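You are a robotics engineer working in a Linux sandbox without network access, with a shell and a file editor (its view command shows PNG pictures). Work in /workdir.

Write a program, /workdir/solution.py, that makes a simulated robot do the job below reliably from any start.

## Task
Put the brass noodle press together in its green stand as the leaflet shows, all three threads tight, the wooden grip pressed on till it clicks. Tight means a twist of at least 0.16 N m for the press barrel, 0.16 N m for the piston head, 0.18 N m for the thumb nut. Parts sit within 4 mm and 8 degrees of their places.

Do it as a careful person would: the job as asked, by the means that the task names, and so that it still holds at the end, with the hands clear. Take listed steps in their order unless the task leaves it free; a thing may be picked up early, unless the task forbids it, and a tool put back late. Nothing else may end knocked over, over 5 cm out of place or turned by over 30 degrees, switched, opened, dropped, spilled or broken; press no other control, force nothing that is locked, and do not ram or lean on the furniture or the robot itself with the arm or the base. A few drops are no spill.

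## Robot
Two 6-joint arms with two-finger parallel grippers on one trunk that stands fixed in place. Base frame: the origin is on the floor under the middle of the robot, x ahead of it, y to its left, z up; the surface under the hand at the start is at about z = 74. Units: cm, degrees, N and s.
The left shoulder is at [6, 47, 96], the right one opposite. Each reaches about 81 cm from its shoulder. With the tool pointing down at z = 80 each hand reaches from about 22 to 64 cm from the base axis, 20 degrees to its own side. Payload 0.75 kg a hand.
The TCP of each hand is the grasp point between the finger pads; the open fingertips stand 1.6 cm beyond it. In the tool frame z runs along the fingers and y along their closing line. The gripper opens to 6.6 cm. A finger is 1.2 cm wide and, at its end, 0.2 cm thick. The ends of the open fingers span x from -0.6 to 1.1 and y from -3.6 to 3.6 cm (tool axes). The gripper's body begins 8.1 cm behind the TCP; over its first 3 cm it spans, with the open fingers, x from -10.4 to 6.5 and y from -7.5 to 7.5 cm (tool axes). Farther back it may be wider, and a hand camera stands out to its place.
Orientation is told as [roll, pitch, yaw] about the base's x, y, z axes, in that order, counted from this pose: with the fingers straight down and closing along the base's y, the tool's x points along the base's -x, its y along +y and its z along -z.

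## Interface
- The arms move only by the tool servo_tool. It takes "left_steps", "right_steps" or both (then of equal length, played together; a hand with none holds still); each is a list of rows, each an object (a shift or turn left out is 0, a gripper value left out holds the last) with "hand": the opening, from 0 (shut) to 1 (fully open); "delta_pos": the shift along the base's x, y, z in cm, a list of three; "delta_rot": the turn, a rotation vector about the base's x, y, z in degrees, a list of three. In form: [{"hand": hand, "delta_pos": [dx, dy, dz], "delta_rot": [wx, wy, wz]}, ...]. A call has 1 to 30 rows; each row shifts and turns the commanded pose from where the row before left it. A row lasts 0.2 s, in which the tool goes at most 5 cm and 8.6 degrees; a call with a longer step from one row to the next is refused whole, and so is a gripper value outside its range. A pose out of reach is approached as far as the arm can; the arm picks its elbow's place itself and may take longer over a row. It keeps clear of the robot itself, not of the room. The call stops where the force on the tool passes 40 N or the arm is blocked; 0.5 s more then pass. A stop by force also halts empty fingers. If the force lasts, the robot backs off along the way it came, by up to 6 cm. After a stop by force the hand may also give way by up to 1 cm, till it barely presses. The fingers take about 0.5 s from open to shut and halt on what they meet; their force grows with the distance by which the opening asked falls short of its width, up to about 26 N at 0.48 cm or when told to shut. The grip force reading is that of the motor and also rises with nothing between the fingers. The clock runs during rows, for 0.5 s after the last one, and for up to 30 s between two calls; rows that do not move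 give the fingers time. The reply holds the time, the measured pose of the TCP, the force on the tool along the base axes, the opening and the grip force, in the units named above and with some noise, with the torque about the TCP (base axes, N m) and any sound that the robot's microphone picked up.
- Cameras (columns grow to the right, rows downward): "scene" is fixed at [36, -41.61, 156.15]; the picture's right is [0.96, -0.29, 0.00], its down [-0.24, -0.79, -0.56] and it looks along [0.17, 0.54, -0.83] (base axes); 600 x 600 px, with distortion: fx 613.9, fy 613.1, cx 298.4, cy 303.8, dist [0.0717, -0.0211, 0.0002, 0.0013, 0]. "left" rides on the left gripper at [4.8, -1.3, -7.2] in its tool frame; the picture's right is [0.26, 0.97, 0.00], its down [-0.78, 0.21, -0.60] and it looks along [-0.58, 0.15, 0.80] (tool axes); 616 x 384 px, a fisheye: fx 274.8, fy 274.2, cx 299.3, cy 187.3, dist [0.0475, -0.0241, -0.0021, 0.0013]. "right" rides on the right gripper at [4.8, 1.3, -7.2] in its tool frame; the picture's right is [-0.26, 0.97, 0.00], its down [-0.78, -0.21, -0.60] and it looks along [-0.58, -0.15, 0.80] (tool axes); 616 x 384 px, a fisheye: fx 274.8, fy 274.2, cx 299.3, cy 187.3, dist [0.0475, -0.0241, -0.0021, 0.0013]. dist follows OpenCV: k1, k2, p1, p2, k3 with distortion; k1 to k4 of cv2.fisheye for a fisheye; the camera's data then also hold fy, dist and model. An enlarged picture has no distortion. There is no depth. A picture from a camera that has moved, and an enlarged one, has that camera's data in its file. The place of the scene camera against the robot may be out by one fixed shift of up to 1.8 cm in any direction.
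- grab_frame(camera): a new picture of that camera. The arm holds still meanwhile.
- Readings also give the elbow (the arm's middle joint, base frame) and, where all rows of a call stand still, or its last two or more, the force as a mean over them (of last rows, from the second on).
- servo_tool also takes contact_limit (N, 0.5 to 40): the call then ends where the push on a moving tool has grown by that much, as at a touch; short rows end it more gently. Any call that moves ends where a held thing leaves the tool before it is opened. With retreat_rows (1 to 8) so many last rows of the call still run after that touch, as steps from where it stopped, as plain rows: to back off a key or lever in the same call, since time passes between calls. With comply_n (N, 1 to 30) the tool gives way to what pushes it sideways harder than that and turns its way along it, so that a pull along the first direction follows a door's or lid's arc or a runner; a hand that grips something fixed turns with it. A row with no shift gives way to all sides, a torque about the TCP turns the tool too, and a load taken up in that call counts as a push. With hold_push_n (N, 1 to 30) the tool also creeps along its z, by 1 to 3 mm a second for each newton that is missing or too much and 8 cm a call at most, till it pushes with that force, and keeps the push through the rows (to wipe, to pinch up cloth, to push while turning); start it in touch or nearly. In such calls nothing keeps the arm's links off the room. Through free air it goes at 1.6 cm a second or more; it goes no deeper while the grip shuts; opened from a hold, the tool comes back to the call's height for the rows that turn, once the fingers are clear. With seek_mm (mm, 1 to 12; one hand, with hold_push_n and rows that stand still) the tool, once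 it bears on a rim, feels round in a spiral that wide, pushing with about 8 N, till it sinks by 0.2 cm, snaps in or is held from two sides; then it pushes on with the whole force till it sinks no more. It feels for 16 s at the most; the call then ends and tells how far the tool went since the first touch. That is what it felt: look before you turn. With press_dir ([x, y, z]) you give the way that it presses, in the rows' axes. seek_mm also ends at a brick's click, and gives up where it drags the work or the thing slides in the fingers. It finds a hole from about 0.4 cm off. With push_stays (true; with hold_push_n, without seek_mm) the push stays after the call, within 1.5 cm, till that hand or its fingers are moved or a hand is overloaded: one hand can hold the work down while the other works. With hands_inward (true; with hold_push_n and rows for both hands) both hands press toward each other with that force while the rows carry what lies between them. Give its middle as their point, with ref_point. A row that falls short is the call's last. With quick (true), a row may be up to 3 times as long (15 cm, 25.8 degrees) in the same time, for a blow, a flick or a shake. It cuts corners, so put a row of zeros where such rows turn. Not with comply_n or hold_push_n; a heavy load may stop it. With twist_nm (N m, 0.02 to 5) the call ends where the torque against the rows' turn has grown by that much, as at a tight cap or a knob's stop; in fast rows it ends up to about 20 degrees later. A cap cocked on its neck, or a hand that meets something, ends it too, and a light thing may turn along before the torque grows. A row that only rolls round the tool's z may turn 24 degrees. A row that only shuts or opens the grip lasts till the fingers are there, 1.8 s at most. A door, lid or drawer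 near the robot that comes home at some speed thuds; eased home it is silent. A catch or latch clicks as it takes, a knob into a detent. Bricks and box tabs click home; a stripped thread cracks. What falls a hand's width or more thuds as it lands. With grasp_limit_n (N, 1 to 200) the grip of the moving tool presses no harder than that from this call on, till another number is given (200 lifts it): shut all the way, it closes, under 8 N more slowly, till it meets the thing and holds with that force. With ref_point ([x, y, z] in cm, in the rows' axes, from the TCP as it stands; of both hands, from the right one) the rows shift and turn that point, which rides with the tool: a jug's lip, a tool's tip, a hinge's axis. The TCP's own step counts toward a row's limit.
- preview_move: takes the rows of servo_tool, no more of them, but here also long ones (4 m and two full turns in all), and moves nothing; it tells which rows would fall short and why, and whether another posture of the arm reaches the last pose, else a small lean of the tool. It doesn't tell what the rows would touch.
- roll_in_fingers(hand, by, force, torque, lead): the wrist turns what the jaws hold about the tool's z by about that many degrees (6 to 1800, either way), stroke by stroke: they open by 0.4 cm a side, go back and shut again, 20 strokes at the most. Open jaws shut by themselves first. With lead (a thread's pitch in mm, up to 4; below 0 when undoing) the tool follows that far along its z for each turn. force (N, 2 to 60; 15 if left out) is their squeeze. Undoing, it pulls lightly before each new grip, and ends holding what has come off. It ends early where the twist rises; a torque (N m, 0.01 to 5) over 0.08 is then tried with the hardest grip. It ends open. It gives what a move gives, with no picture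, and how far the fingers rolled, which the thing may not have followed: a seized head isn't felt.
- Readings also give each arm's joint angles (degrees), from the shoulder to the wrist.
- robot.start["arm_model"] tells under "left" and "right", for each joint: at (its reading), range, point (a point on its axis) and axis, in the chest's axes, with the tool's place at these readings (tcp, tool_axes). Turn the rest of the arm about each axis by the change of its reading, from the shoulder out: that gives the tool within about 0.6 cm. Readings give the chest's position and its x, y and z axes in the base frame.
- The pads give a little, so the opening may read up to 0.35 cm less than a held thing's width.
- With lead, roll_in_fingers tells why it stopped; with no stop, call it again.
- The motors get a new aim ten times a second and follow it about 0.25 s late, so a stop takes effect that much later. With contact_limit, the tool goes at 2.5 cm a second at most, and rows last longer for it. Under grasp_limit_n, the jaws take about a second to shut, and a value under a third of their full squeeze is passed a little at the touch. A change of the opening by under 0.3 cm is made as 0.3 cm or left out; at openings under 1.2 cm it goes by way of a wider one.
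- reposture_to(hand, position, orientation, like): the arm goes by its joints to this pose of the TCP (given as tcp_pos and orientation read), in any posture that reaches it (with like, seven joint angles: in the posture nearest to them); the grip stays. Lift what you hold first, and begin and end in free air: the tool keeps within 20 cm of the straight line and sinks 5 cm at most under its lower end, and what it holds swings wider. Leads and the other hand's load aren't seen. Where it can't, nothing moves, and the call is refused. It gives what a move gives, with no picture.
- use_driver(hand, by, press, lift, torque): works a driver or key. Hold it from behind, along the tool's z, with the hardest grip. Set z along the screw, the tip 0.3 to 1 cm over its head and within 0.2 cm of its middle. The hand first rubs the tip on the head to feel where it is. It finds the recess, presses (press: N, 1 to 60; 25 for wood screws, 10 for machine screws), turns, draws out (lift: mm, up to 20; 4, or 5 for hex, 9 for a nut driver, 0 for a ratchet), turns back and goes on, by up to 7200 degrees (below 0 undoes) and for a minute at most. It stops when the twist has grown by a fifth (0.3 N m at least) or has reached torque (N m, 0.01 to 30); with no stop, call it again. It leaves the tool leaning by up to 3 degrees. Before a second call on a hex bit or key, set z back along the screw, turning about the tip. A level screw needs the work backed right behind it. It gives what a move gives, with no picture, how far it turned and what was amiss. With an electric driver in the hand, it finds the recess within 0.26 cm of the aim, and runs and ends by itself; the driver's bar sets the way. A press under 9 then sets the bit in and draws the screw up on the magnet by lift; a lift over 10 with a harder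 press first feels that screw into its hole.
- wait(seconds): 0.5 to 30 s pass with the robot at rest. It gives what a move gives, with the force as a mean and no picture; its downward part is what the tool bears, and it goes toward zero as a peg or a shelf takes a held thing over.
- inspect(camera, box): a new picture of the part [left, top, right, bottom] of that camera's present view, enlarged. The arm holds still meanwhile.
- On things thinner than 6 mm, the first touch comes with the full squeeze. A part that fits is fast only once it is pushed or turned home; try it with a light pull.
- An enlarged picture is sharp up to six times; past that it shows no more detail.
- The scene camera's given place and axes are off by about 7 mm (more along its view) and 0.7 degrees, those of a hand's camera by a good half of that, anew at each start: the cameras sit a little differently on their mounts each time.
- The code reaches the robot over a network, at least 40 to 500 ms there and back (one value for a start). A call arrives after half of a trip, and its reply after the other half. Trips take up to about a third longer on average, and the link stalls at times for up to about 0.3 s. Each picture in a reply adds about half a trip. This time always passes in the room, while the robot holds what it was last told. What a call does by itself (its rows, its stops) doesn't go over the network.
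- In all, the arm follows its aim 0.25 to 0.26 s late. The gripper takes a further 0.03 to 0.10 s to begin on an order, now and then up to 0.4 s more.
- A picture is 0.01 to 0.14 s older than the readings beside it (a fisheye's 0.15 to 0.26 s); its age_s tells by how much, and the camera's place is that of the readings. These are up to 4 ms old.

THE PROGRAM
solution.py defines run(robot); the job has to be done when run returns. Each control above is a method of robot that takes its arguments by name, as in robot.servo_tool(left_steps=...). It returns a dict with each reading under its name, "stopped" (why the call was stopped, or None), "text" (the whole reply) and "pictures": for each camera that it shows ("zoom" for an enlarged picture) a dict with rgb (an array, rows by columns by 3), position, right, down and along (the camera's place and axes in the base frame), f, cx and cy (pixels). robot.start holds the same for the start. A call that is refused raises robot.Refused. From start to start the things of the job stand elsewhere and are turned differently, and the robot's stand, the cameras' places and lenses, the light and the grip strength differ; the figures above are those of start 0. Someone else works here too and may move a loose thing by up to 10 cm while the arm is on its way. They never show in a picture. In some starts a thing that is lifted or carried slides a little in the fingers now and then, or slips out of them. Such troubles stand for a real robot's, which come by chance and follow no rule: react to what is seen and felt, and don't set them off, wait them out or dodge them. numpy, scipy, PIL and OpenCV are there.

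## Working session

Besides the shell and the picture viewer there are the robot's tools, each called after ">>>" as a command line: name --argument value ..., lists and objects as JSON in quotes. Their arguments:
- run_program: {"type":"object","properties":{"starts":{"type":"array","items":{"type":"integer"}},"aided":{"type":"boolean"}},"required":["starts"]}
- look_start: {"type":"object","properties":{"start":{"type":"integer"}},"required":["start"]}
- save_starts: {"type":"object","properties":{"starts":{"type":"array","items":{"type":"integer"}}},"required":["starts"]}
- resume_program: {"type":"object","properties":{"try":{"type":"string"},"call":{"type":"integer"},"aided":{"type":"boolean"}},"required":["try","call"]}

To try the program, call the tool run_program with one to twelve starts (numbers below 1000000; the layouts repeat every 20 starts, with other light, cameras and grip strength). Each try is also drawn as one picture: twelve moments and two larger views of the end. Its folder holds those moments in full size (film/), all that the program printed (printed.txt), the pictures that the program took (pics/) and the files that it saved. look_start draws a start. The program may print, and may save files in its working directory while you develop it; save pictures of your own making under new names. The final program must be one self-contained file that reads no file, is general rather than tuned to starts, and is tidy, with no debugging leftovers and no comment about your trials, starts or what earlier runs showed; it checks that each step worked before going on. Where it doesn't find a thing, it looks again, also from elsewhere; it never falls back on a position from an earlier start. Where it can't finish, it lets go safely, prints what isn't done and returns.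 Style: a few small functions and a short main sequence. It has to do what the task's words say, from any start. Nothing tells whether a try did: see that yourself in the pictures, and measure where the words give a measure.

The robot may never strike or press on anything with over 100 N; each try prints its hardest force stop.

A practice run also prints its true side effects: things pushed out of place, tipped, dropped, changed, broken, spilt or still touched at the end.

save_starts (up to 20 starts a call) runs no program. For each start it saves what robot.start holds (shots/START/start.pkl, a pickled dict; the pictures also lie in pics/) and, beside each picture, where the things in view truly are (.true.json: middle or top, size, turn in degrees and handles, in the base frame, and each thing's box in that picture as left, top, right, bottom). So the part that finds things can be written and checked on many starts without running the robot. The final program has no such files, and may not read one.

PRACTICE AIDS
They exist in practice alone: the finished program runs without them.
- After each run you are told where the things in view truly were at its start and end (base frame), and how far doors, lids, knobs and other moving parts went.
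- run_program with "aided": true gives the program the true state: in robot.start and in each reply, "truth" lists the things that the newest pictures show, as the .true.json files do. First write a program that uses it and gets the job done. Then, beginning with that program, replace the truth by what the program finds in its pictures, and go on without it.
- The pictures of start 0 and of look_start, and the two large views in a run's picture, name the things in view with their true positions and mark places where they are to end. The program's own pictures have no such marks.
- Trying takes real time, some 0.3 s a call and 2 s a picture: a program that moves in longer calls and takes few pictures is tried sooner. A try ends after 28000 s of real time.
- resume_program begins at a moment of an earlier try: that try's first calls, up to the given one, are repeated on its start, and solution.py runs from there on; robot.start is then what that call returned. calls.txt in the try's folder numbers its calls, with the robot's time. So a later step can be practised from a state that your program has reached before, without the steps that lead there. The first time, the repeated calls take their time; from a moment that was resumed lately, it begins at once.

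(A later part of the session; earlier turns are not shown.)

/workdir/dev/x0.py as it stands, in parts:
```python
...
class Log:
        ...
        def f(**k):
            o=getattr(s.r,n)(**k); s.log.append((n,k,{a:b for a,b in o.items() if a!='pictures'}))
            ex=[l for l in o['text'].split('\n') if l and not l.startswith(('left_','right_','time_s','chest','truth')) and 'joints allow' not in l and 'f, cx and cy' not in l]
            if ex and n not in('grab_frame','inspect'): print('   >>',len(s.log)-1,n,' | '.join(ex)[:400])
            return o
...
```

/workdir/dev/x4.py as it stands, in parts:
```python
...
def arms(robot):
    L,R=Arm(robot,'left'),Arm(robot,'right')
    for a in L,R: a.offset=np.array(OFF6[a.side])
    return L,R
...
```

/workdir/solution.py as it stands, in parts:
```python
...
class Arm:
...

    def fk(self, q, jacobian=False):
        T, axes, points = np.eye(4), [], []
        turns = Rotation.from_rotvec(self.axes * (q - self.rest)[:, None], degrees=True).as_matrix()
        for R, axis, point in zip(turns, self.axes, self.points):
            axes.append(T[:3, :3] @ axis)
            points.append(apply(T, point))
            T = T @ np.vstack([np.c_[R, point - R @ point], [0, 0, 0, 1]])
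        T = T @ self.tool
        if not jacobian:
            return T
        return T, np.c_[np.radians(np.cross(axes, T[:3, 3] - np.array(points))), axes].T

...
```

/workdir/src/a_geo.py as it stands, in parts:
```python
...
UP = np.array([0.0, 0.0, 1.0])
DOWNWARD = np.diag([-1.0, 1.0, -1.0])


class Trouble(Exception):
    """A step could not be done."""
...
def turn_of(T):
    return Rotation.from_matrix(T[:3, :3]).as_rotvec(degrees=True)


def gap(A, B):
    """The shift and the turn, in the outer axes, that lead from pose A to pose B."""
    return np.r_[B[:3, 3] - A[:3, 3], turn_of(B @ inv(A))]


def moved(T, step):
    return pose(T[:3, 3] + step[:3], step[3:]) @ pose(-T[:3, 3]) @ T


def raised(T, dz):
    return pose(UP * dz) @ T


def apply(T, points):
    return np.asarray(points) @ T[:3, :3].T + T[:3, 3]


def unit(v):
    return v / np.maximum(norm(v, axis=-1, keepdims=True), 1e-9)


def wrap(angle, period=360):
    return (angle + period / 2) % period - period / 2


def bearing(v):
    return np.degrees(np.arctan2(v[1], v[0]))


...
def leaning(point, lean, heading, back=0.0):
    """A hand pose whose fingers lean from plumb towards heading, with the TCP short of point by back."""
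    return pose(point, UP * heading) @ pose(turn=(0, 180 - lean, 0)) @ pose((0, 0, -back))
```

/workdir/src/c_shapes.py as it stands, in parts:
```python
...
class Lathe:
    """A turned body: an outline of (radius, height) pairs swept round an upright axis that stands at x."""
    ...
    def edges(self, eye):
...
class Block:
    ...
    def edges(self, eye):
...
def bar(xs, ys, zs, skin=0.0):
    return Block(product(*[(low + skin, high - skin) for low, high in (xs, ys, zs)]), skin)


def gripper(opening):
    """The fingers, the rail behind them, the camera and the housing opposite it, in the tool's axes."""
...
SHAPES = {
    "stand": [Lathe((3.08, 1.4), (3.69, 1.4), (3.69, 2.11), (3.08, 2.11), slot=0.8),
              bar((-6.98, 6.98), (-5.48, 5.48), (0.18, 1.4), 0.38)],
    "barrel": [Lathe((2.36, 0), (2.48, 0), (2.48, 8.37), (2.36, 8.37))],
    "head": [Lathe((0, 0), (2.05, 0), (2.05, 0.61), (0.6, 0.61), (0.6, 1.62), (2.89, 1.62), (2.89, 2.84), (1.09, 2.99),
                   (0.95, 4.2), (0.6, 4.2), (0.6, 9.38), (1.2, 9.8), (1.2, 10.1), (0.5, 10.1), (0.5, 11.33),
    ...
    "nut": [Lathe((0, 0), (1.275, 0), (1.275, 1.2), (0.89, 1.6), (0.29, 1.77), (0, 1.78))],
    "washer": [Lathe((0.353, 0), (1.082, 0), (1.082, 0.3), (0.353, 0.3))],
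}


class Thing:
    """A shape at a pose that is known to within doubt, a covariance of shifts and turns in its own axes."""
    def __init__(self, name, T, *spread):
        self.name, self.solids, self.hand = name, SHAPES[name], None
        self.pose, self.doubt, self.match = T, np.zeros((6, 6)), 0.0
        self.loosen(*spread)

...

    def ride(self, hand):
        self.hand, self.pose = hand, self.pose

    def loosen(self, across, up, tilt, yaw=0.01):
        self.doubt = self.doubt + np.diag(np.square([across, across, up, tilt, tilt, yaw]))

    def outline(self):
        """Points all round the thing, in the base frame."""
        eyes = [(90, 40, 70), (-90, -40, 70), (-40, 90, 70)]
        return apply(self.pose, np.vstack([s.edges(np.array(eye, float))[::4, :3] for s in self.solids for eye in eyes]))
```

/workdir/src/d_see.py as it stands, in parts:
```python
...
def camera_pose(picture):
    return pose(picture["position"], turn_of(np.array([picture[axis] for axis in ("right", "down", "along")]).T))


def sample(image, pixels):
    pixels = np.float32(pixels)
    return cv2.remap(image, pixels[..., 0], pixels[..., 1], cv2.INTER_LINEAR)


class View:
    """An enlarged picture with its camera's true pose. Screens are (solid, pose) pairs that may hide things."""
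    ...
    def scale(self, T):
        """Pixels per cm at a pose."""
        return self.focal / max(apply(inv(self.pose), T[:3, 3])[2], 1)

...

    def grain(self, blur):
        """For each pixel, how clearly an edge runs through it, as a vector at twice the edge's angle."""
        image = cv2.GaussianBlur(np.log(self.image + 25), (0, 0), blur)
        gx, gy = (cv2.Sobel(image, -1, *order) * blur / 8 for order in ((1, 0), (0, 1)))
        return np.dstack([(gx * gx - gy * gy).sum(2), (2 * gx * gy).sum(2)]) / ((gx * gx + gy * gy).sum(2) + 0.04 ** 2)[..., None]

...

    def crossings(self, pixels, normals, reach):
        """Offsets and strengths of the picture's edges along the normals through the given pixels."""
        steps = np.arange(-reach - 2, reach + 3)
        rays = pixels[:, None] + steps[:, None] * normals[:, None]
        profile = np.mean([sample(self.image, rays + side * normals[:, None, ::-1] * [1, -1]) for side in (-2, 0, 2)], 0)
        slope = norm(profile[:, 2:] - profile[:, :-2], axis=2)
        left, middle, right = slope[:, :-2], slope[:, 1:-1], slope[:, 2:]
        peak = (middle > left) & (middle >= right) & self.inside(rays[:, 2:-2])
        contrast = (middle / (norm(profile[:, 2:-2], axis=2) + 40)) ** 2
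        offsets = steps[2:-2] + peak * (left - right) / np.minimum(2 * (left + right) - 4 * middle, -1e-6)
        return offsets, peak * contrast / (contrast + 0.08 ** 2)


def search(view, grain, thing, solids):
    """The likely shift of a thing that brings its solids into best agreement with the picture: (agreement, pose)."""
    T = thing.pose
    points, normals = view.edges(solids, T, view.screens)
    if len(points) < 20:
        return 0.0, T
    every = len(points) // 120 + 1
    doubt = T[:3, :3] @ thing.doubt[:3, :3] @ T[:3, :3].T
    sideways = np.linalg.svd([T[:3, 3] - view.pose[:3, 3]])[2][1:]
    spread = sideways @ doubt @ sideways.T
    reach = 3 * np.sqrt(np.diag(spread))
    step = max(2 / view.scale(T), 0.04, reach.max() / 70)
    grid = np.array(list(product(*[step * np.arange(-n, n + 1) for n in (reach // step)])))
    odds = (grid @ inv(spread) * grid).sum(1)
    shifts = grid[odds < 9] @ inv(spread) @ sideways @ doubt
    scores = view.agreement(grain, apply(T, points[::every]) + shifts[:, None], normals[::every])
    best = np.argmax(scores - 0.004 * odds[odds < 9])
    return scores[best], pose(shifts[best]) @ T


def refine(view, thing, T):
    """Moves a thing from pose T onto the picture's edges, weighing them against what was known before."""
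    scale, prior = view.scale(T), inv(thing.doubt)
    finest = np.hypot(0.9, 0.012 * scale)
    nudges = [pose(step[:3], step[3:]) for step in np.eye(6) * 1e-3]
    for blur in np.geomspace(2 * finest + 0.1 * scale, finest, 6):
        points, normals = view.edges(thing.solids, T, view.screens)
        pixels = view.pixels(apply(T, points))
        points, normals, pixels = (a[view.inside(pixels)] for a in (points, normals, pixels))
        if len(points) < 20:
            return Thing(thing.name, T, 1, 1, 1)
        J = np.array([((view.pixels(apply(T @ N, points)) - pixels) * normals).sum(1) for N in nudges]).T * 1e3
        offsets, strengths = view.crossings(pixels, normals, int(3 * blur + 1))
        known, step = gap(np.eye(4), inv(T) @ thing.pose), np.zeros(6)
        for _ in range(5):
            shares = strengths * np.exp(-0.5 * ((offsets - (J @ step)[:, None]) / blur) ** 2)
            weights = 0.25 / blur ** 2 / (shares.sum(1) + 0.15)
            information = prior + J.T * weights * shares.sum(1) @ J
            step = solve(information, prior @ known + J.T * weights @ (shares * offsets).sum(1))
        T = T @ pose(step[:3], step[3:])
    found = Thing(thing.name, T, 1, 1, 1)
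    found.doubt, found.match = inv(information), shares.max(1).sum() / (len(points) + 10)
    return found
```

View /tmp/m.png

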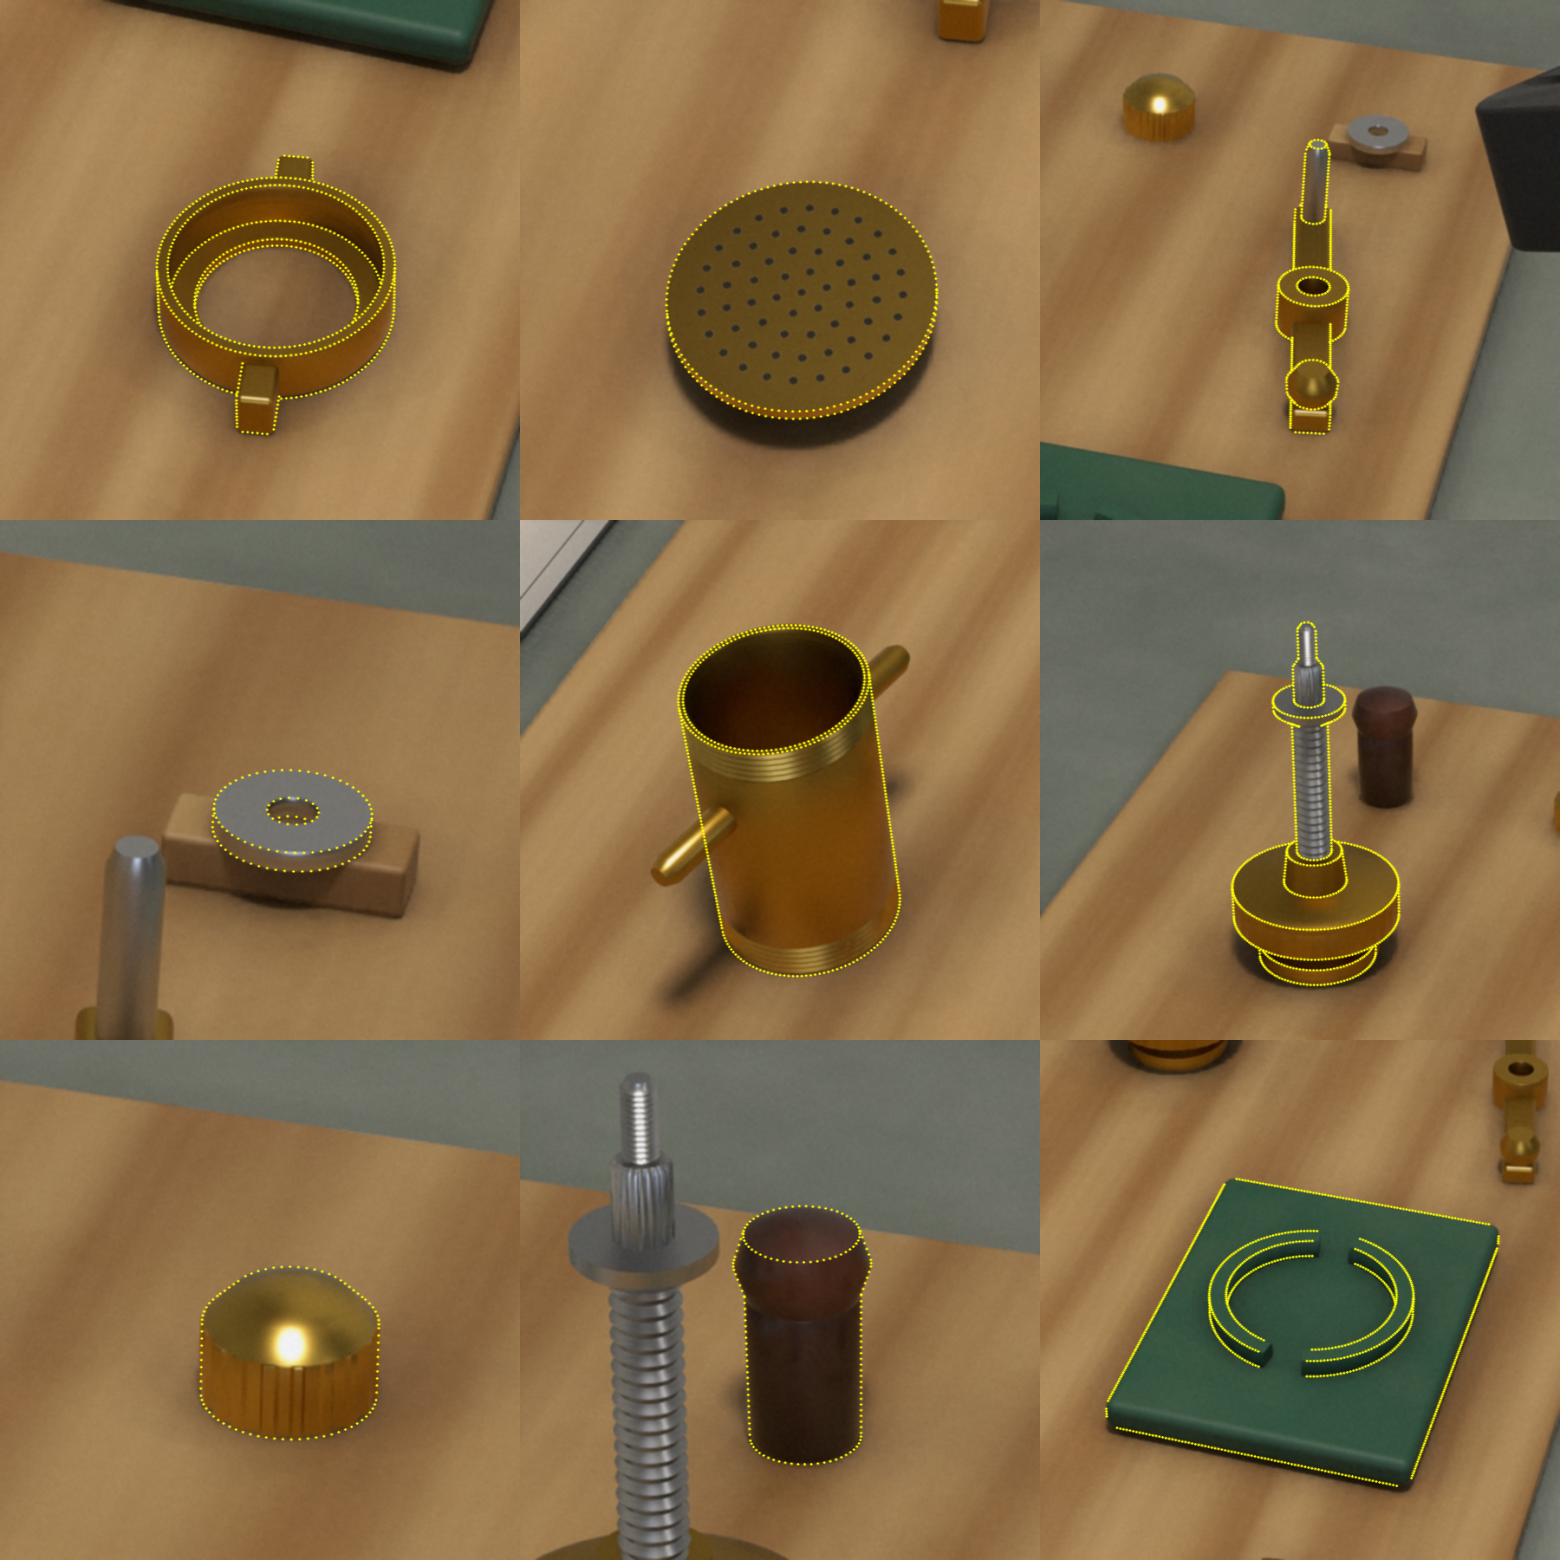

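```bash
cd /workdir && cp src/b_arm.py dev/b_arm_old.py && cat > src/b_arm.py <<'E'


# ---------------------------------------------------------------- the arms

class Arm:
    """One arm, steered in true coordinates: joint offsets, sag and joint friction are allowed for."""

    JOINTS = [0, 1, 3, 4, 5, 6]
    PLAY = np.array([0.2, 0.8, 0.5, 0.15, 0.2, 0.15])  # how far friction lets a joint trail its aim

    def __init__(self, robot, side):
        self.robot, self.side = robot, side
        model, chest = robot.start["arm_model"][side], np.array(robot.start["chest position"])
        self.rest = np.array(model["at"])[self.JOINTS]
        self.points = np.array(model["point"])[self.JOINTS] + chest
        self.axes = unit(np.array(model["axis"])[self.JOINTS])
        self.tool = pose(model["tcp"] + chest, turn_of(np.array(model["tool_axes"]).T))
        self.offset = np.zeros(6)                       # true joint angles minus their readings
        self.sag = np.zeros(6)                          # aims minus readings, friction aside
        self.take(robot.start)
        self.aim = self.q
        self.camera = Camera(robot, side, self)

    def __getitem__(self, reading):
        return np.array(self.reply[f"{self.side}_{reading}"])

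    def take(self, reply):
        self.reply = reply
        T = pose(self["tcp_pos"])
        T[:3, :3] = Rotation.from_euler("xyz", self["orientation"], degrees=True).as_matrix() @ DOWNWARD
        self.q = self.ik(T, self["joint angles"][self.JOINTS])

    @property
    def pose(self):
        return self.fk(self.q + self.offset)

    def fk(self, q, jacobian=False):
        T, axes, points = np.eye(4), [], []
        for axis, point, angle in zip(self.axes, self.points, q - self.rest):
            axes.append(T[:3, :3] @ axis)
            points.append(apply(T, point))
            turn = pose(point, axis * angle)
            turn[:3, 3] = apply(turn, -point)
            T = T @ turn
        T = T @ self.tool
        return (T, np.c_[np.radians(np.cross(axes, T[:3, 3] - points)), axes].T) if jacobian else T

    def ik(self, T, q):
        q = np.array(q, float)
        for _ in range(30):
            now, J = self.fk(q, True)
            miss = gap(now, T)
            if norm(miss) < 1e-3:
                break
            step = solve(J.T @ J + 1e-4 * np.eye(6), J.T @ miss)
            q += step / max(1, np.abs(step).max() / 20)
            q[2] = max(q[2], 10)                        # the elbow stays up
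        return q

    def facing(self, point):
        return bearing(point - self.points[1])

    def ease(self, T):
        """How many degrees a pose leaves to the nearest joint limit, a straight elbow or a straight wrist."""
        q = self.ik(T, [self.facing(apply(T, (0, 0, -20))) * self.axes[0, 2], 30, 80, 0, 45, 0])
        q = wrap(q if wrap(q[4]) > 0 else q * [1, 1, 1, 1, -1, 1] + [0, 0, 0, 180, 0, 180])
        return min(69 - q[1], q[2] - 20, 125 - abs(q[3]), q[4] - 10, 120 - q[4], 165 - abs(q[5]))

    def send(self, aims, hand=None, **options):
        """Plays rows through the given joint aims; tells whether all of them ran."""
        poses, rows = [self.fk(q) for q in (self.aim, *aims)], []
        for step in map(gap, poses, poses[1:]):
            count = int(max(norm(step[:3]) / 4.8, norm(step[3:]) / 8.4)) + 1
            row = {"delta_pos": (step[:3] / count).tolist(), "delta_rot": (step[3:] / count).tolist()}
            rows += [row if hand is None else {**row, "hand": hand}] * count
        for first in range(0, len(rows), 30):
            self.take(self.robot.servo_tool(**{f"{self.side}_steps": rows[first:first + 30]}, **options))
            if self.reply["stopped"]:
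                self.aim = self.q + self.sag
                return False
        self.aim = aims[-1]
        return True

    def follow(self, path, **options):
        """Goes through true poses, leading each joint by its friction."""
        q, aims, lead = self.q, [], self.aim - self.q - self.sag
        for A, B in zip((self.pose, *path), path):
            way = gap(A, B)
            count = int(max(norm(way[:3]) / 2.5, norm(way[3:]) / 6.5)) + 1
            for i in range(count):
                step = self.ik(moved(A, way * (i + 1) / count), q + self.offset) - self.offset - q
                q, lead = q + step, np.clip(lead + 4 * step, -self.PLAY, self.PLAY)
                aims.append(q + self.sag + lead)
        return self.send(aims, **options)

    def go(self, *path):
        """A move through free air, which also shows how far the joints sag."""
        if not self.follow(path):
            raise Trouble(f"the {self.side} arm was stopped: {self.reply['stopped']}")
        self.sag = np.clip(self.sag, self.aim - self.q - self.PLAY, self.aim - self.q + self.PLAY)

    def shift(self, *shifts):
        """Aims at each of these shifts from the present aim in turn, without any turn of the hand."""
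        if not self.send([self.ik(pose(shift) @ self.fk(self.aim), self.aim) for shift in shifts]):
            raise Trouble(f"the {self.side} arm was stopped: {self.reply['stopped']}")

    def miss(self, T, point):
        """What is missing for a point that rides with the hand to be where pose T puts it."""
        return point - apply(self.pose @ inv(T), point)

    def settle(self, T, point, within):
        """Brings the hand to T. Each correction swings out and comes down anew, so that friction always acts alike."""
        if norm(gap(self.pose, T)[:3]) > 1 or norm(gap(self.pose, T)[3:]) > 1.5:
            self.go(raised(T, 1))
        for _ in range(7):
            miss, J = self.miss(T, point), self.fk(self.q, True)[1]
            if norm(miss[:2]) < within and abs(miss[2]) < 0.25:
                return
            shoulder, elbow = np.sign(solve(J, np.r_[UP, 0, 0, 0])[1:3]) * (3, 2.5)
            wrist = apply(self.pose, (0, 0, -20))
            aside, out, bent = np.radians([0.8, shoulder, elbow])[:, None] * [
                np.cross(axis, wrist - point_on) for axis, point_on in self.hinges()]
            out = out + bent
            self.shift(*[miss + (out + aside) * k for k in (0.5, 1, 1)],
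                       *[miss + out * k for k in (0.8, 0.6, 0.4, 0.25, 0.12, 0.05, 0)])

    def lower(self, T, point):
        """Sinks straight down to T in short steps; returns by how much something held the hand up."""
        spare = 1.2 - self.miss(T, point)[2]
        while (miss := self.miss(T, point))[2] < -0.07 and spare > 0:
            step = np.r_[miss[:2] * 0.5 * (norm(miss[:2]) > 0.08), np.clip(0.6 * miss[2], -0.7, -0.12)]
            self.shift(step / 3, step * 2 / 3, step)
            spare += step[2]
        return -miss[2]

    def grip(self, width):
        self.send([self.aim] * 2, hand=width / 6.6)
        return float(self["opening"])
E
python3 - <<'E'
import re
s=open('/workdir/src/b_arm.py').read()
old=s[s.index("            miss, J = self.miss(T, point), self.fk"):s.index("            self.shift(*[miss + (out + aside)")]
new='''            miss = self.miss(T, point)
            if norm(miss[:2]) < within and abs(miss[2]) < 0.25:
                return
            wrist = self.fk(self.q, True, -20)[1][:3, :3]
            aside, out = wrist[:, 0] * 0.8, wrist @ (np.sign(solve(wrist, UP)) * (0, 3, 2.5))
'''
s=s.replace(old,new)
s=s.replace("def fk(self, q, jacobian=False):","def fk(self, q, jacobian=False, along=0):").replace("        T = T @ self.tool\n","        T = T @ self.tool @ pose((0, 0, along))\n")
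open('/workdir/src/b_arm.py','w').write(s)
E
cat > src/e_bench.py <<'E'


class Camera:
    """A camera, fixed or on an arm, with its true mount as far as that is known."""

    def __init__(self, robot, name, arm=None):
        self.robot, self.name, self.arm, self.lens = robot, name, arm, robot.start["pictures"][name]
        self.given = (inv(arm.pose) if arm else np.eye(4)) @ camera_pose(self.lens)
        self.mount = self.given

    @property
    def pose(self):
        return self.arm.pose @ self.mount if self.arm else self.mount

    def box(self, points, margin):
        """A square part of the picture that shows the points with a margin in cm, as far as they are in view."""
        seen, size = apply(inv(self.pose), points), np.array(self.lens["rgb"].shape[1::-1])
        angles = np.arctan2(norm(seen[:, :2], axis=1), seen[:, 2])[:, None]
        radii = angles if self.lens["model"] == "fisheye" else np.tan(np.minimum(angles, 1.4))
        pixels = unit(seen[:, :2]) * radii * self.lens["f"] * (1 + 0.05 * angles ** 2) + (self.lens["cx"], self.lens["cy"])
        margin = margin * self.lens["f"] / norm(seen.mean(0))
        low, high = np.clip(pixels.min(0) - margin, 0, size), np.clip(pixels.max(0) + margin, 0, size)
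        half = np.clip((high - low).max(), 80, size.min()) / 2
        middle = np.clip((low + high) / 2, half, size - half)
        return np.round([*(middle - half), *(middle + half)]).astype(int).tolist()

    def view(self, box):
        picture = self.robot.inspect(camera=self.name, box=box)["pictures"]["zoom"]
        if not self.arm:
            return View(picture, self.pose)
        self.arm.q = self.arm.ik(camera_pose(picture) @ inv(self.given), self.arm.q)
        return View(picture, self.pose, [(finger, self.arm.pose) for finger in gripper(self.arm["opening"])[:2]])


# ---------------------------------------------------------------- finding things

class Bench:
    """The two arms, the fixed camera and all that is known of the things."""

    def __init__(self, robot):
        self.arms, self.scene = [Arm(robot, "left"), Arm(robot, "right")], Camera(robot, "scene")
        self.things, self.spots = {}, None

    def __getitem__(self, name):
        return self.things[name]

    def others(self, name):
        return [thing for thing in self.things.values() if thing.name != name]

    def ceiling(self):
        """The height of the tallest thing that stands on the bench, or may stand there."""
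        tops = [thing.outline()[:, 2].max() for thing in self.things.values() if not thing.hand]
        return max(*tops, self["stand"].pose[2, 3] + 13)

    def look(self, camera, name, *slack):
        """Looks for a thing near where it is thought to be, allowing for slack; tells whether it is there."""
        thing = self[name]
        thing.loosen(*slack)
        view = camera.view(camera.box(thing.outline(), 0.6 + 3 * np.sqrt(thing.doubt.diagonal()[:3].max())))
        view.screens += [(solid, other.pose) for other in self.others(name) for solid in other.solids]
        _, T = search(view, view.grain(thing.pose), thing, thing.solids)
        T, doubt, match = refine(view, thing, T)
        if match > 0.3:
            thing.pose, thing.doubt = T, doubt
        return match > 0.3


def best_turn(view, grain, solids, T):
    turns = [T @ pose(turn=UP * yaw) for yaw in range(0, 360 if len(solids) > 1 else 1, 3)]
    return max(turns, key=lambda S: view.agrees(grain, solids, S))


def find(name, sights):
    """The best fit for a shape at any turn, among sights of (view, its grain, places in it); None if none is good."""
    solids, fits = SHAPES[name], []
    guesses = [(*search(view, grain, Thing(name, pose(spot), 1.5, 0.1, 0.1), solids[:1]), view, grain)
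               for view, grain, spots in sights for spot in spots]
    for _, T, view, grain in sorted(guesses, key=lambda guess: -guess[0])[:8]:
        thing = Thing(name, best_turn(view, grain, solids, T), 1, 0.6, 0.2, 3 if len(solids) > 1 else 0.01)
        thing.pose, thing.doubt, _ = refine(view, thing, thing.pose)
        fits.append((view.agrees(grain, solids, thing.pose), thing))
    agreement, thing = max(fits, key=lambda fit: fit[0])
    return thing if agreement > 0.45 else None


def overhead(camera):
    """The table as seen by a camera, redrawn from above at 1 cm a pixel: (places, shares of red, green and blue)."""
    places = np.dstack(np.meshgrid(np.arange(20.0, 85), np.arange(-60.0, 61), TABLE + 1.5))
    view = camera.view(camera.box(places.reshape(-1, 3), 0))
    colours = sample(view.image, view.pixels(places))
    return places, colours / (colours.sum(2, keepdims=True) + 10)


def largest_patch(mask):
    mask = cv2.morphologyEx(np.uint8(mask), cv2.MORPH_OPEN, np.ones((4, 4)))
    count, labels = cv2.connectedComponents(mask)
    return (labels == max(range(1, count), key=lambda label: (labels == label).sum(), default=-1))


def find_stand(bench, camera):
    """Finds the green stand, and the places on and round the wooden board where the parts may be."""
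    places, shares = overhead(camera)
    red, green, blue = np.moveaxis(shares, 2, 0)
    felt, wood = largest_patch(green - red > 0.1), largest_patch(red - blue > 0.14)
    if not felt.any() or not wood.any():
        return False
    middle = places[felt].mean(0) - UP
    view = camera.view(camera.box(middle + np.vstack([np.eye(3), -np.eye(3)]), 13))
    stand = find("stand", [(view, view.grain(pose(middle)), [middle])])
    if stand:
        stand.pose = stand.pose @ pose(turn=UP * 180 * (stand.pose[1, 0] > 0))
        board = cv2.fillConvexPoly(np.zeros(wood.shape), cv2.convexHull(cv2.findNonZero(np.uint8(wood))), 1)
        bench.things["stand"], bench.spots = stand, places[::6, ::6][cv2.dilate(board, np.ones((9, 9)))[::6, ::6] > 0]
    return bool(stand)
E
python3 - <<'E'
s=open('/workdir/src/d_see.py').read()
s=s.replace('''    def grain(self, blur):
        """For each pixel, how clearly an edge runs through it, as a vector at twice the edge's angle."""
''','''    def grain(self, T):
        """For each pixel, how clearly an edge runs through it, as a vector at twice its angle; for things near T."""
        blur = max(1.2, 0.05 * self.scale(T))
''')
s=s.replace('''    def crossings(self''','''    def agrees(self, grain, solids, T):
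        points, normals = self.edges(solids, T, self.screens)
        return self.agreement(grain, apply(T, points), normals)[0] if len(points) else 0.0

    def crossings(self''')
s=s.replace('''            return Thing(thing.name, T, 1, 1, 1)
''','''            return T, thing.doubt, 0.0
''')
s=s[:s.index("    found = Thing(thing.name, T, 1, 1, 1)")]+"    return T, inv(information), shares.max(1).sum() / (len(points) + 10)\n"
s=s.replace('''"""Moves a thing from pose T onto the picture's edges, weighing them against what was known before."""''','''"""Draws a thing from pose T onto the picture's edges, weighed against what was known: (pose, doubt, match)."""''')
open('/workdir/src/d_see.py','w').write(s)
s=open('/workdir/src/c_shapes.py').read()
s=s.replace("self.pose, self.doubt, self.match = T, np.zeros((6, 6)), 0.0","self.pose, self.doubt = T, np.zeros((6, 6))")
s=s.replace('''    "washer": [Lathe((0.353, 0), (1.082, 0), (1.082, 0.3), (0.353, 0.3))],
''','''    "washer": [Lathe((0.353, 0), (1.082, 0), (1.082, 0.3), (0.353, 0.3))],
    "block": [bar((-1.7, 1.7), (-0.4, 0.4), (0, 0.8), 0.05)],
''')
open('/workdir/src/c_shapes.py','w').write(s)
s=open('/workdir/src/a_geo.py').read()
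s=s.replace("DOWNWARD = np.diag([-1.0, 1.0, -1.0])\n","DOWNWARD = np.diag([-1.0, 1.0, -1.0])\nTABLE = 74.0\n")
open('/workdir/src/a_geo.py','w').write(s)
E
cat > dev/lib.py <<'E'
import pickle,json,time,glob,sys,os,types
exec(''.join(open(f).read() for f in sorted(glob.glob('/workdir/src/*.py'))))
np.set_printoptions(precision=2,suppress=True,linewidth=200)
TRUE=dict(ring=(48.1,20,74.9,-80),disc=(48.1,31,75.9,-90),crank=(47.1,-13.2,74.9,-78),washer=(47.1,-24,75.7,-90),barrel=(61.1,24,74.9,-105),head=(62.1,-13,74.9,-90),nut=(55.1,-24,74.9,-90),grip=(63.1,-24,74.9,-90),stand=(51.1,4,74.9,-90))
TP={k:pose(v[:3],(0,0,v[3])) for k,v in TRUE.items()}
def load(f):
    p=json.load(open(f.replace('.png','.json'))); p['rgb']=cv2.imread(f)[...,::-1].copy(); return p
def draw(v,solids,T,im=None,col=(0,255,255)):
    if im is None: im=np.clip(v.image,0,255).astype(np.uint8)[...,::-1].copy()
    P,n=v.edges(solids,T,v.screens)
    for p in v.pixels(apply(T,P)):
        if abs(p).max()<5000: cv2.circle(im,tuple(np.round(p*16).astype(int)),16,col,-1,cv2.LINE_AA,4)
    return im
def label(im,t):
    cv2.putText(im,t,(4,22),0,.7,(0,0,0),4,cv2.LINE_AA); cv2.putText(im,t,(4,22),0,.7,(255,255,255),1,cv2.LINE_AA); return im
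def mont(ims,cols,size=400,out='/tmp/m.png'):
    ims=[cv2.resize(np.pad(i,((0,max(i.shape[:2])-i.shape[0]),(0,max(i.shape[:2])-i.shape[1]),(0,0))),(size,size),interpolation=cv2.INTER_AREA) for i in ims]; ims+=[ims[0]*0]*(-len(ims)%cols)
    cv2.imwrite(out,np.vstack([np.hstack(ims[i:i+cols]) for i in range(0,len(ims),cols)]))
def fake(n): return types.SimpleNamespace(start=pickle.load(open(f'/workdir/shots/{n}/start.pkl','rb')))
E
cat > dev/t2.py <<'E'
exec(open('/workdir/dev/lib.py').read())
# colours in all 20 start pictures
ims=[]
for n in range(20):
    r=fake(n); p=r.start['pictures']['scene']; v=View(p,camera_pose(p))
    def col(*P): 
        c=sample(cv2.blur(v.image,(5,5)),v.pixels(np.array([P],float)))[0]; return c/(c.sum(1,keepdims=True)+10)
    g=col((54,9,76.3),(55,-1,76.3),(51,4,76.3)); w=col((65,5,74.9),(58,10,74.9),(68,-20,74.9),(55,35,74.9)); t=col((36,5,74),(38,-30,74),(60,45,74),(38,25,74))
    print(n,np.round(p['position']),'g-r',g[:,1]-g[:,0],'table',t[:,1]-t[:,0],'| r-b wood',w[:,0]-w[:,2],'table',t[:,0]-t[:,2])
    ims.append(label(p['rgb'][...,::-1].copy(),str(n)))
mont(ims,5,300)
E
python3 dev/t2.py
```

```text
0 [ 36. -42. 156.] g-r [0.09 0.09 0.09] table [-0.    0.    0.01  0.01] | r-b wood [0.21 0.19 0.18 0.18] table [0.   0.   0.02 0.01]
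1 [ 23.  51. 151.] g-r [ 0.12 -0.12  0.14] table [-0.    0.   -0.01 -0.  ] | r-b wood [0.26 0.22 0.26 0.22] table [0.04 0.04 0.05 0.04]
2 [ 35. -59. 138.] g-r [0.11 0.11 0.1 ] table [-0.02  0.   -0.02 -0.01] | r-b wood [0.24 0.01 0.23 0.25] table [0.06 0.   0.05 0.05]
3 [ 31.  70. 133.] g-r [0.14 0.13 0.14] table [0.01 0.01 0.   0.01] | r-b wood [0.26 0.21 0.22 0.2 ] table [0.02 0.02 0.03 0.02]
4 [ 34.  59. 148.] g-r [0.11 0.11 0.13] table [-0.01 -0.03  0.   -0.  ] | r-b wood [0.25 0.24 0.22 0.22] table [0.04 0.05 0.   0.04]
5 [ 25. -40. 154.] g-r [-0.01 -0.09 -0.01] table [-0.01  0.    0.    0.01] | r-b wood [0.03 0.02 0.23 0.18] table [0.03 0.   0.03 0.01]
6 [  4. -57. 170.] g-r [0.1 0.1 0.1] table [-0. -0. -0.  0.] | r-b wood [0.22 0.09 0.2  0.22] table [0.04 0.03 0.03 0.03]
7 [ 34. -55. 143.] g-r [ 0.1  -0.01  0.09] table [-0.01  0.   -0.03 -0.02] | r-b wood [0.24 0.09 0.22 0.22] table [0.05 0.   0.08 0.06]
8 [ 13.  58. 137.] g-r [0.14 0.15 0.15] table [0.   0.01 0.   0.01] | r-b wood [0.19 0.1  0.16 0.21] table [0.01 0.01 0.   0.01]
9 [ 28. -57. 138.] g-r [0.09 0.11 0.11] table [ 0.  0. -0.  0.] | r-b wood [0.2  0.11 0.19 0.2 ] table [0.02 0.   0.02 0.01]
10 [ 36.  67. 138.] g-r [0.1  0.1  0.11] table [-0.02 -0.02  0.   -0.02] | r-b wood [0.27 0.26 0.25 0.25] table [0.07 0.07 0.   0.07]
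11 [ 36.  68. 143.] g-r [0.1  0.11 0.12] table [-0.01 -0.01  0.   -0.01] | r-b wood [0.26 0.22 0.23 0.25] table [0.05 0.05 0.   0.05]
12 [ 22.  84. 170.] g-r [0.12 0.14 0.15] table [0.01 0.01 0.   0.01] | r-b wood [0.23 0.25 0.22 0.24] table [0.03 0.03 0.04 0.03]
13 [ 31. -40. 156.] g-r [ 0.01 -0.01  0.09] table [-0.01  0.    0.01  0.01] | r-b wood [0.2  0.18 0.22 0.18] table [0.02 0.   0.02 0.01]
14 [ 23.  67. 133.] g-r [0.11 0.13 0.14] table [-0.01 -0.01 -0.01 -0.01] | r-b wood [0.27 0.25 0.24 0.23] table [0.05 0.05 0.05 0.04]
15 [ 30.  59. 146.] g-r [0.11 0.13 0.14] table [0.   0.01 0.   0.01] | r-b wood [0.23 0.23 0.21 0.19] table [0.02 0.02 0.02 0.01]
16 [ 10. -58. 173.] g-r [0.11 0.1  0.11] table [0.01 0.01 0.01 0.01] | r-b wood [0.23 0.18 0.21 0.18] table [0.01 0.01 0.01 0.  ]
17 [ 30.  65. 139.] g-r [0.13 0.15 0.14] table [0.01 0.01 0.   0.01] | r-b wood [0.21 0.   0.18 0.22] table [0.04 0.04 0.   0.03]
18 [ 30. -53. 144.] g-r [0.13 0.1  0.1 ] table [ 0.01  0.   -0.04  0.02] | r-b wood [0.2  0.01 0.19 0.18] table [ 0.01  0.    0.12 -0.01]
19 [ 34.  68. 139.] g-r [0.04 0.15 0.14] table [0.01 0.01 0.   0.02] | r-b wood [0.19 0.18 0.37 0.2 ] table [-0.   -0.    0.   -0.01]
```

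View /tmp/m.png

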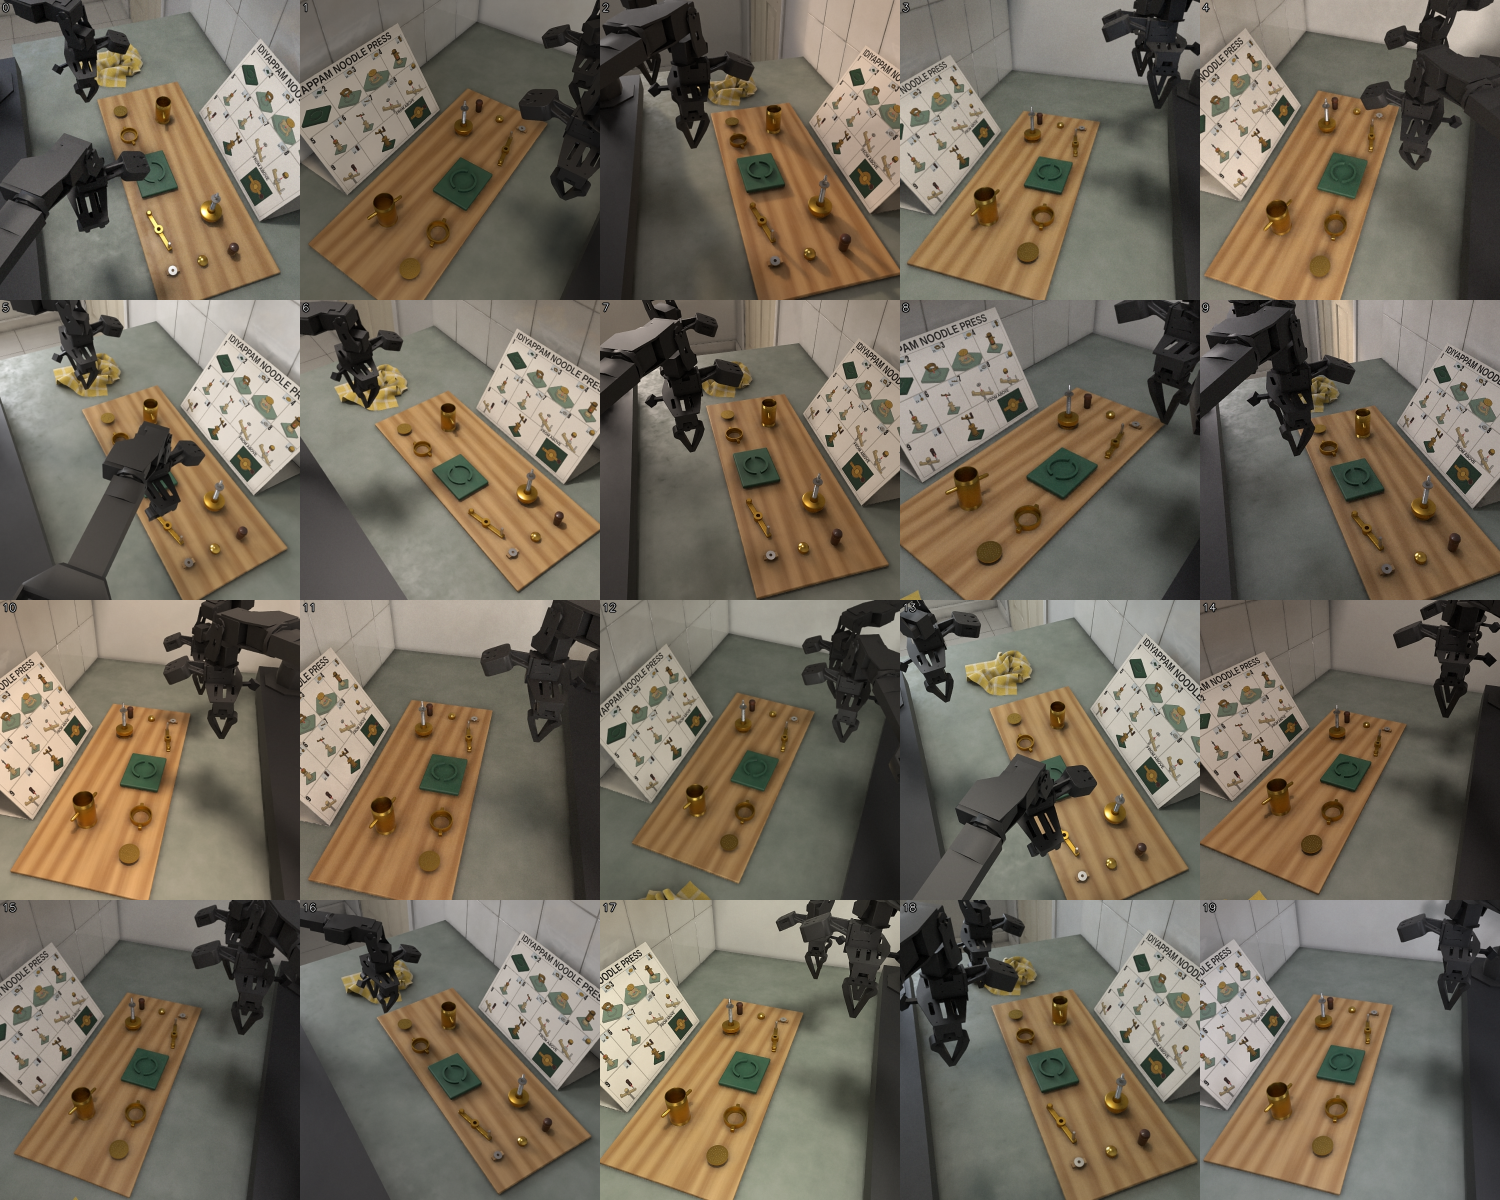

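```bash
cd /workdir && python3 - <<'E'
s=open('src/d_see.py').read()
s=s.replace('''    def grain(self, T):
        """For each pixel, how clearly an edge runs through it, as a vector at twice its angle; for things near T."""
        blur = max(1.2, 0.05 * self.scale(T))
''','''    def grain(self, T, size=0.06):
        """For each pixel, how clearly an edge runs through it, as a vector at twice its angle; for things near T."""
        blur = max(1.2, size * self.scale(T))
''')
s=s.replace("every = len(points) // 120 + 1","every = len(points) // 100 + 1").replace("reach.max() / 70","reach.max() / 35")
s=s.replace("np.geomspace(2 * finest + 0.1 * scale, finest, 6)","np.geomspace(2 * finest + (0.06 + 0.2 * thing.spread) * scale, finest, 8)")
open('src/d_see.py','w').write(s)
s=open('src/c_shapes.py').read()
s=s.replace('''    def ride(self, hand):''','''    @property
    def spread(self):
        return np.sqrt(self.doubt.diagonal()[:3].max())

    def ride(self, hand):''')
open('src/c_shapes.py','w').write(s)
s=open('src/e_bench.py').read()
s=s.replace("0.6 + 3 * np.sqrt(thing.doubt.diagonal()[:3].max())","0.6 + 3 * thing.spread").replace("view.grain(thing.pose), thing","view.grain(thing.pose, 0.04 + 0.12 * thing.spread), thing")
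s=s.replace("green - red > 0.1","green - red > 0.05").replace("red - blue > 0.14","red - blue > 0.13")
s+='''

def lookout(bench, arm, point, lean=20, swing=0, rise=0):
    """A hand pose clear above all things, from which its camera sees point beside the fingers."""
    T = leaning(point, lean, arm.facing(point) + swing) @ pose(-arm.camera.given[:3, 3])
    ray = T[:3, :3] @ (-0.22, 0, 1)
    return pose(ray * (bench.ceiling() + 4 + rise - T[2, 3]) / ray[2]) @ T


def travel(bench, arm, T):
    """Takes a hand to pose T by way of a height at which it and its load clear all things."""
    hanging = [arm.pose[2, 3] - thing.pose[2, 3] for thing in bench.things.values() if thing.hand is arm]
    height = bench.ceiling() + 1.5 + max([2, *hanging])
    arm.go(*[raised(S, max(height - S[2, 3], 0)) for S in (arm.pose, T)], T)


def park(bench, arm):
    side = np.sign(arm.points[1, 1])
    T = leaning((25, 32 * side, 97), 5, -40 * side)
    if norm(gap(arm.pose, T)[:3]) > 4:
        travel(bench, arm, T)


def take_turn(bench, arm):
    park(bench, bench.arms[arm is bench.arms[0]])
    return arm


def nearest_arm(bench, point):
    return min(bench.arms, key=lambda arm: norm(point - arm.points[1]))


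def sights(bench, by_hand):
    """Pictures of the board, piece by piece, from the fixed camera or from the hands."""
    for strip in np.array_split(bench.spots[np.argsort(bench.spots[:, 1])], 4):
        for spots in np.array_split(strip[np.argsort(strip[:, 0])], 2):
            spots, camera = np.c_[spots[:, :2], np.full(len(spots), bench["stand"].pose[2, 3])], bench.scene
            if by_hand:
                arm = take_turn(bench, nearest_arm(bench, spots.mean(0)))
                poses = [lookout(bench, arm, spots.mean(0), lean, rise=6) for lean in (10, 20, 30, 40)]
                travel(bench, arm, next((T for T in poses if arm.ease(T) > 10), poses[-1]))
                camera = arm.camera
            view = camera.view(camera.box(np.vstack([spots, spots + 8 * UP]), 6))
            yield view, view.grain(pose(spots.mean(0))), spots


def blank(view, grain, thing):
    """Wipes a known thing off a picture's grain, so that it is not taken for another."""
    for solid in thing.solids:
        edges = solid.edges(apply(inv(thing.pose), view.pose[:3, 3]))[:, :3]
        hull = cv2.convexHull(np.int32(view.pixels(apply(thing.pose, edges))))
        cv2.drawContours(grain, [hull], 0, (0, 0), cv2.FILLED)
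        cv2.drawContours(grain, [hull], 0, (0, 0), int(0.3 * view.scale(thing.pose)) + 1)


def survey(bench, names, by_hand=False):
    """Looks over the whole board for the named parts, the plainest first."""
    for arm in () if by_hand else bench.arms:
        park(bench, arm)
    seen = list(sights(bench, by_hand))
    for name in [name for name in SHAPES if name in names]:
        for (view, grain, _), thing in product(seen, bench.others(name)):
            blank(view, grain, thing)
        if thing := find(name, seen):
            bench.things[name] = thing


# ---------------------------------------------------------------- calibration

def calibrate(bench):
    """Finds the arms' joint offsets, the cameras' mounts and the stand's pose from views of the stand."""
    stand, shots, x = bench["stand"], [], np.zeros(28)
    rough = pose(stand.pose[:3, 3], UP * bearing(stand.pose[:, 0]))
    likely = np.r_[np.tile(np.repeat([2, 0.3, 0.4], [6, 3, 3]), 2), 1.2, 1.2, 1, 1.5]

    def misfit(x):
        for arm, own in zip(bench.arms, x[:24].reshape(2, 12)):
            arm.offset, arm.camera.mount = own[:6], pose(own[6:9], own[9:]) @ arm.camera.given
        stand.pose = rough @ pose(x[24:27], UP * x[27])
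        errors = [gap(arm.fk(q + arm.offset) @ arm.camera.mount @ seen, stand.pose) for arm, q, seen in shots]
        return np.r_[np.ravel(errors / np.repeat([0.04, 0.15], 3)), x / likely]

    for arm in bench.arms:
        slack, count = (1.3, 1.3, 2.5, 2.5), len(shots)
        take_turn(bench, arm)
        for lean, swing, rise in [(15, 0, 2), (5, 55, 0), (35, 45, 0), (40, 0, 9), (35, -45, 0), (5, -55, 0), (15, 0, 12)]:
            travel(bench, arm, lookout(bench, arm, stand.pose[:3, 3], lean, swing, rise))
            if bench.look(arm.camera, "stand", *slack):
                shots.append((arm, arm.q, inv(arm.camera.pose) @ stand.pose))
                x = least_squares(misfit, x, loss="soft_l1", x_scale=likely, ftol=1e-4).x
                misfit(x)
                slack = (0.7, 0.7, 2, 2)
        if len(shots) < count + 5:
            raise Trouble(f"the {arm.side} camera does not see the stand")
    bench.scene.mount = pose(stand.pose[:3, 3] - rough[:3, 3]) @ bench.scene.mount
'''
open('src/e_bench.py','w').write(s)
E
cat > dev/t3.py <<'E'
exec(open('/workdir/dev/lib.py').read())
b=Bench(fake(6)); b.things['stand']=Thing('stand',TP['stand'],1,1,1)
P=TP['stand'][:3,3]
def test(V):
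  for arm in b.arms:
    Js=[]
    def jac(T,S):
        q=arm.ik(T,[arm.facing(T[:3,3])*arm.axes[0,2],30,80,0,45,0])
        def f(x): return gap(S,pose(x[12:15],UP*x[15])@np.eye(4)@arm.fk(q+x[:6])@pose(x[6:9],x[9:12])@inv(arm.fk(q))@S)
        return np.array([f(e*1e-3)*1e3 for e in np.eye(16)]).T
    H=np.diag(1/np.r_[[2]*6,[.3]*3,[.4]*3,1.2,1.2,1,1.5]**2)
    for v in V:
        T=lookout(b,arm,P,*v); J=jac(T,TP['stand'])/np.repeat([.04,.15],3)[:,None]; H+=J.T@J
        if arm is b.arms[1] and verbose: print(v,T[:3,3],'ease %.0f %.0f'%(arm.ease(T),b.arms[0].ease(lookout(b,b.arms[0],P,*v))),'dist %.1f'%norm((T@arm.camera.given)[:3,3]-P), 'low %.1f'%min(apply(T,g.hull.points)[:,2].min() for g in gripper(6.6)))
    C=inv(H); print(arm.side,np.sqrt(np.diag(C)))
    s=1 if arm.side=='right' else -1
    for T in leaning((51,4,96),43,48*s),leaning((51,4,85),47,90*s),leaning((47,-22*s,76),43,-5*s),leaning((63,-24*s,77),43,55*s):
        J=jac(T,T); print('    ',np.sqrt(np.diag(J@C@J.T)))
verbose=1
test([(15, 0, 2), (5, 55, 0), (35, 45, 0), (40, 0, 9), (35, -45, 0), (5, -55, 0), (15, 0, 12)])
E
python3 dev/t3.py
```

```text
left [0.93 0.1  0.18 0.04 0.14 0.42 0.04 0.04 0.09 0.07 0.07 0.39 0.76 0.18 0.15 0.93]
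     [0.04 0.04 0.04 0.07 0.08 0.06]
     [0.04 0.04 0.04 0.09 0.12 0.12]
     [0.09 0.05 0.03 0.11 0.19 0.11]
     [0.06 0.06 0.03 0.12 0.1  0.11]
(15, 0, 2) [47.91 -1.59 93.9 ] ease 16 36 dist 27.9 low 92.2
(5, 55, 0) [52.85  2.33 91.9 ] ease -10 -8 dist 24.9 low 90.2
(35, 45, 0) [53.26 -9.73 91.9 ] ease 26 42 dist 29.8 low 90.2
(40, 0, 9) [ 33.13 -18.3  100.9 ] ease 20 22 dist 46.6 low 99.3
(35, -45, 0) [37.37  1.84 91.9 ] ease 31 37 dist 29.8 low 90.2
(5, -55, 0) [48.93  2.93 91.9 ] ease -10 10 dist 24.9 low 90.2
(15, 0, 12) [ 44.47  -5.48 103.9 ] ease 24 43 dist 39.1 low 102.2
right [0.93 0.1  0.19 0.04 0.15 0.42 0.04 0.04 0.11 0.07 0.07 0.39 0.76 0.17 0.17 0.93]
     [0.04 0.04 0.04 0.07 0.08 0.06]
     [0.04 0.05 0.04 0.08 0.11 0.12]
     [0.11 0.07 0.03 0.1  0.21 0.11]
     [0.08 0.07 0.03 0.12 0.1  0.12]
```

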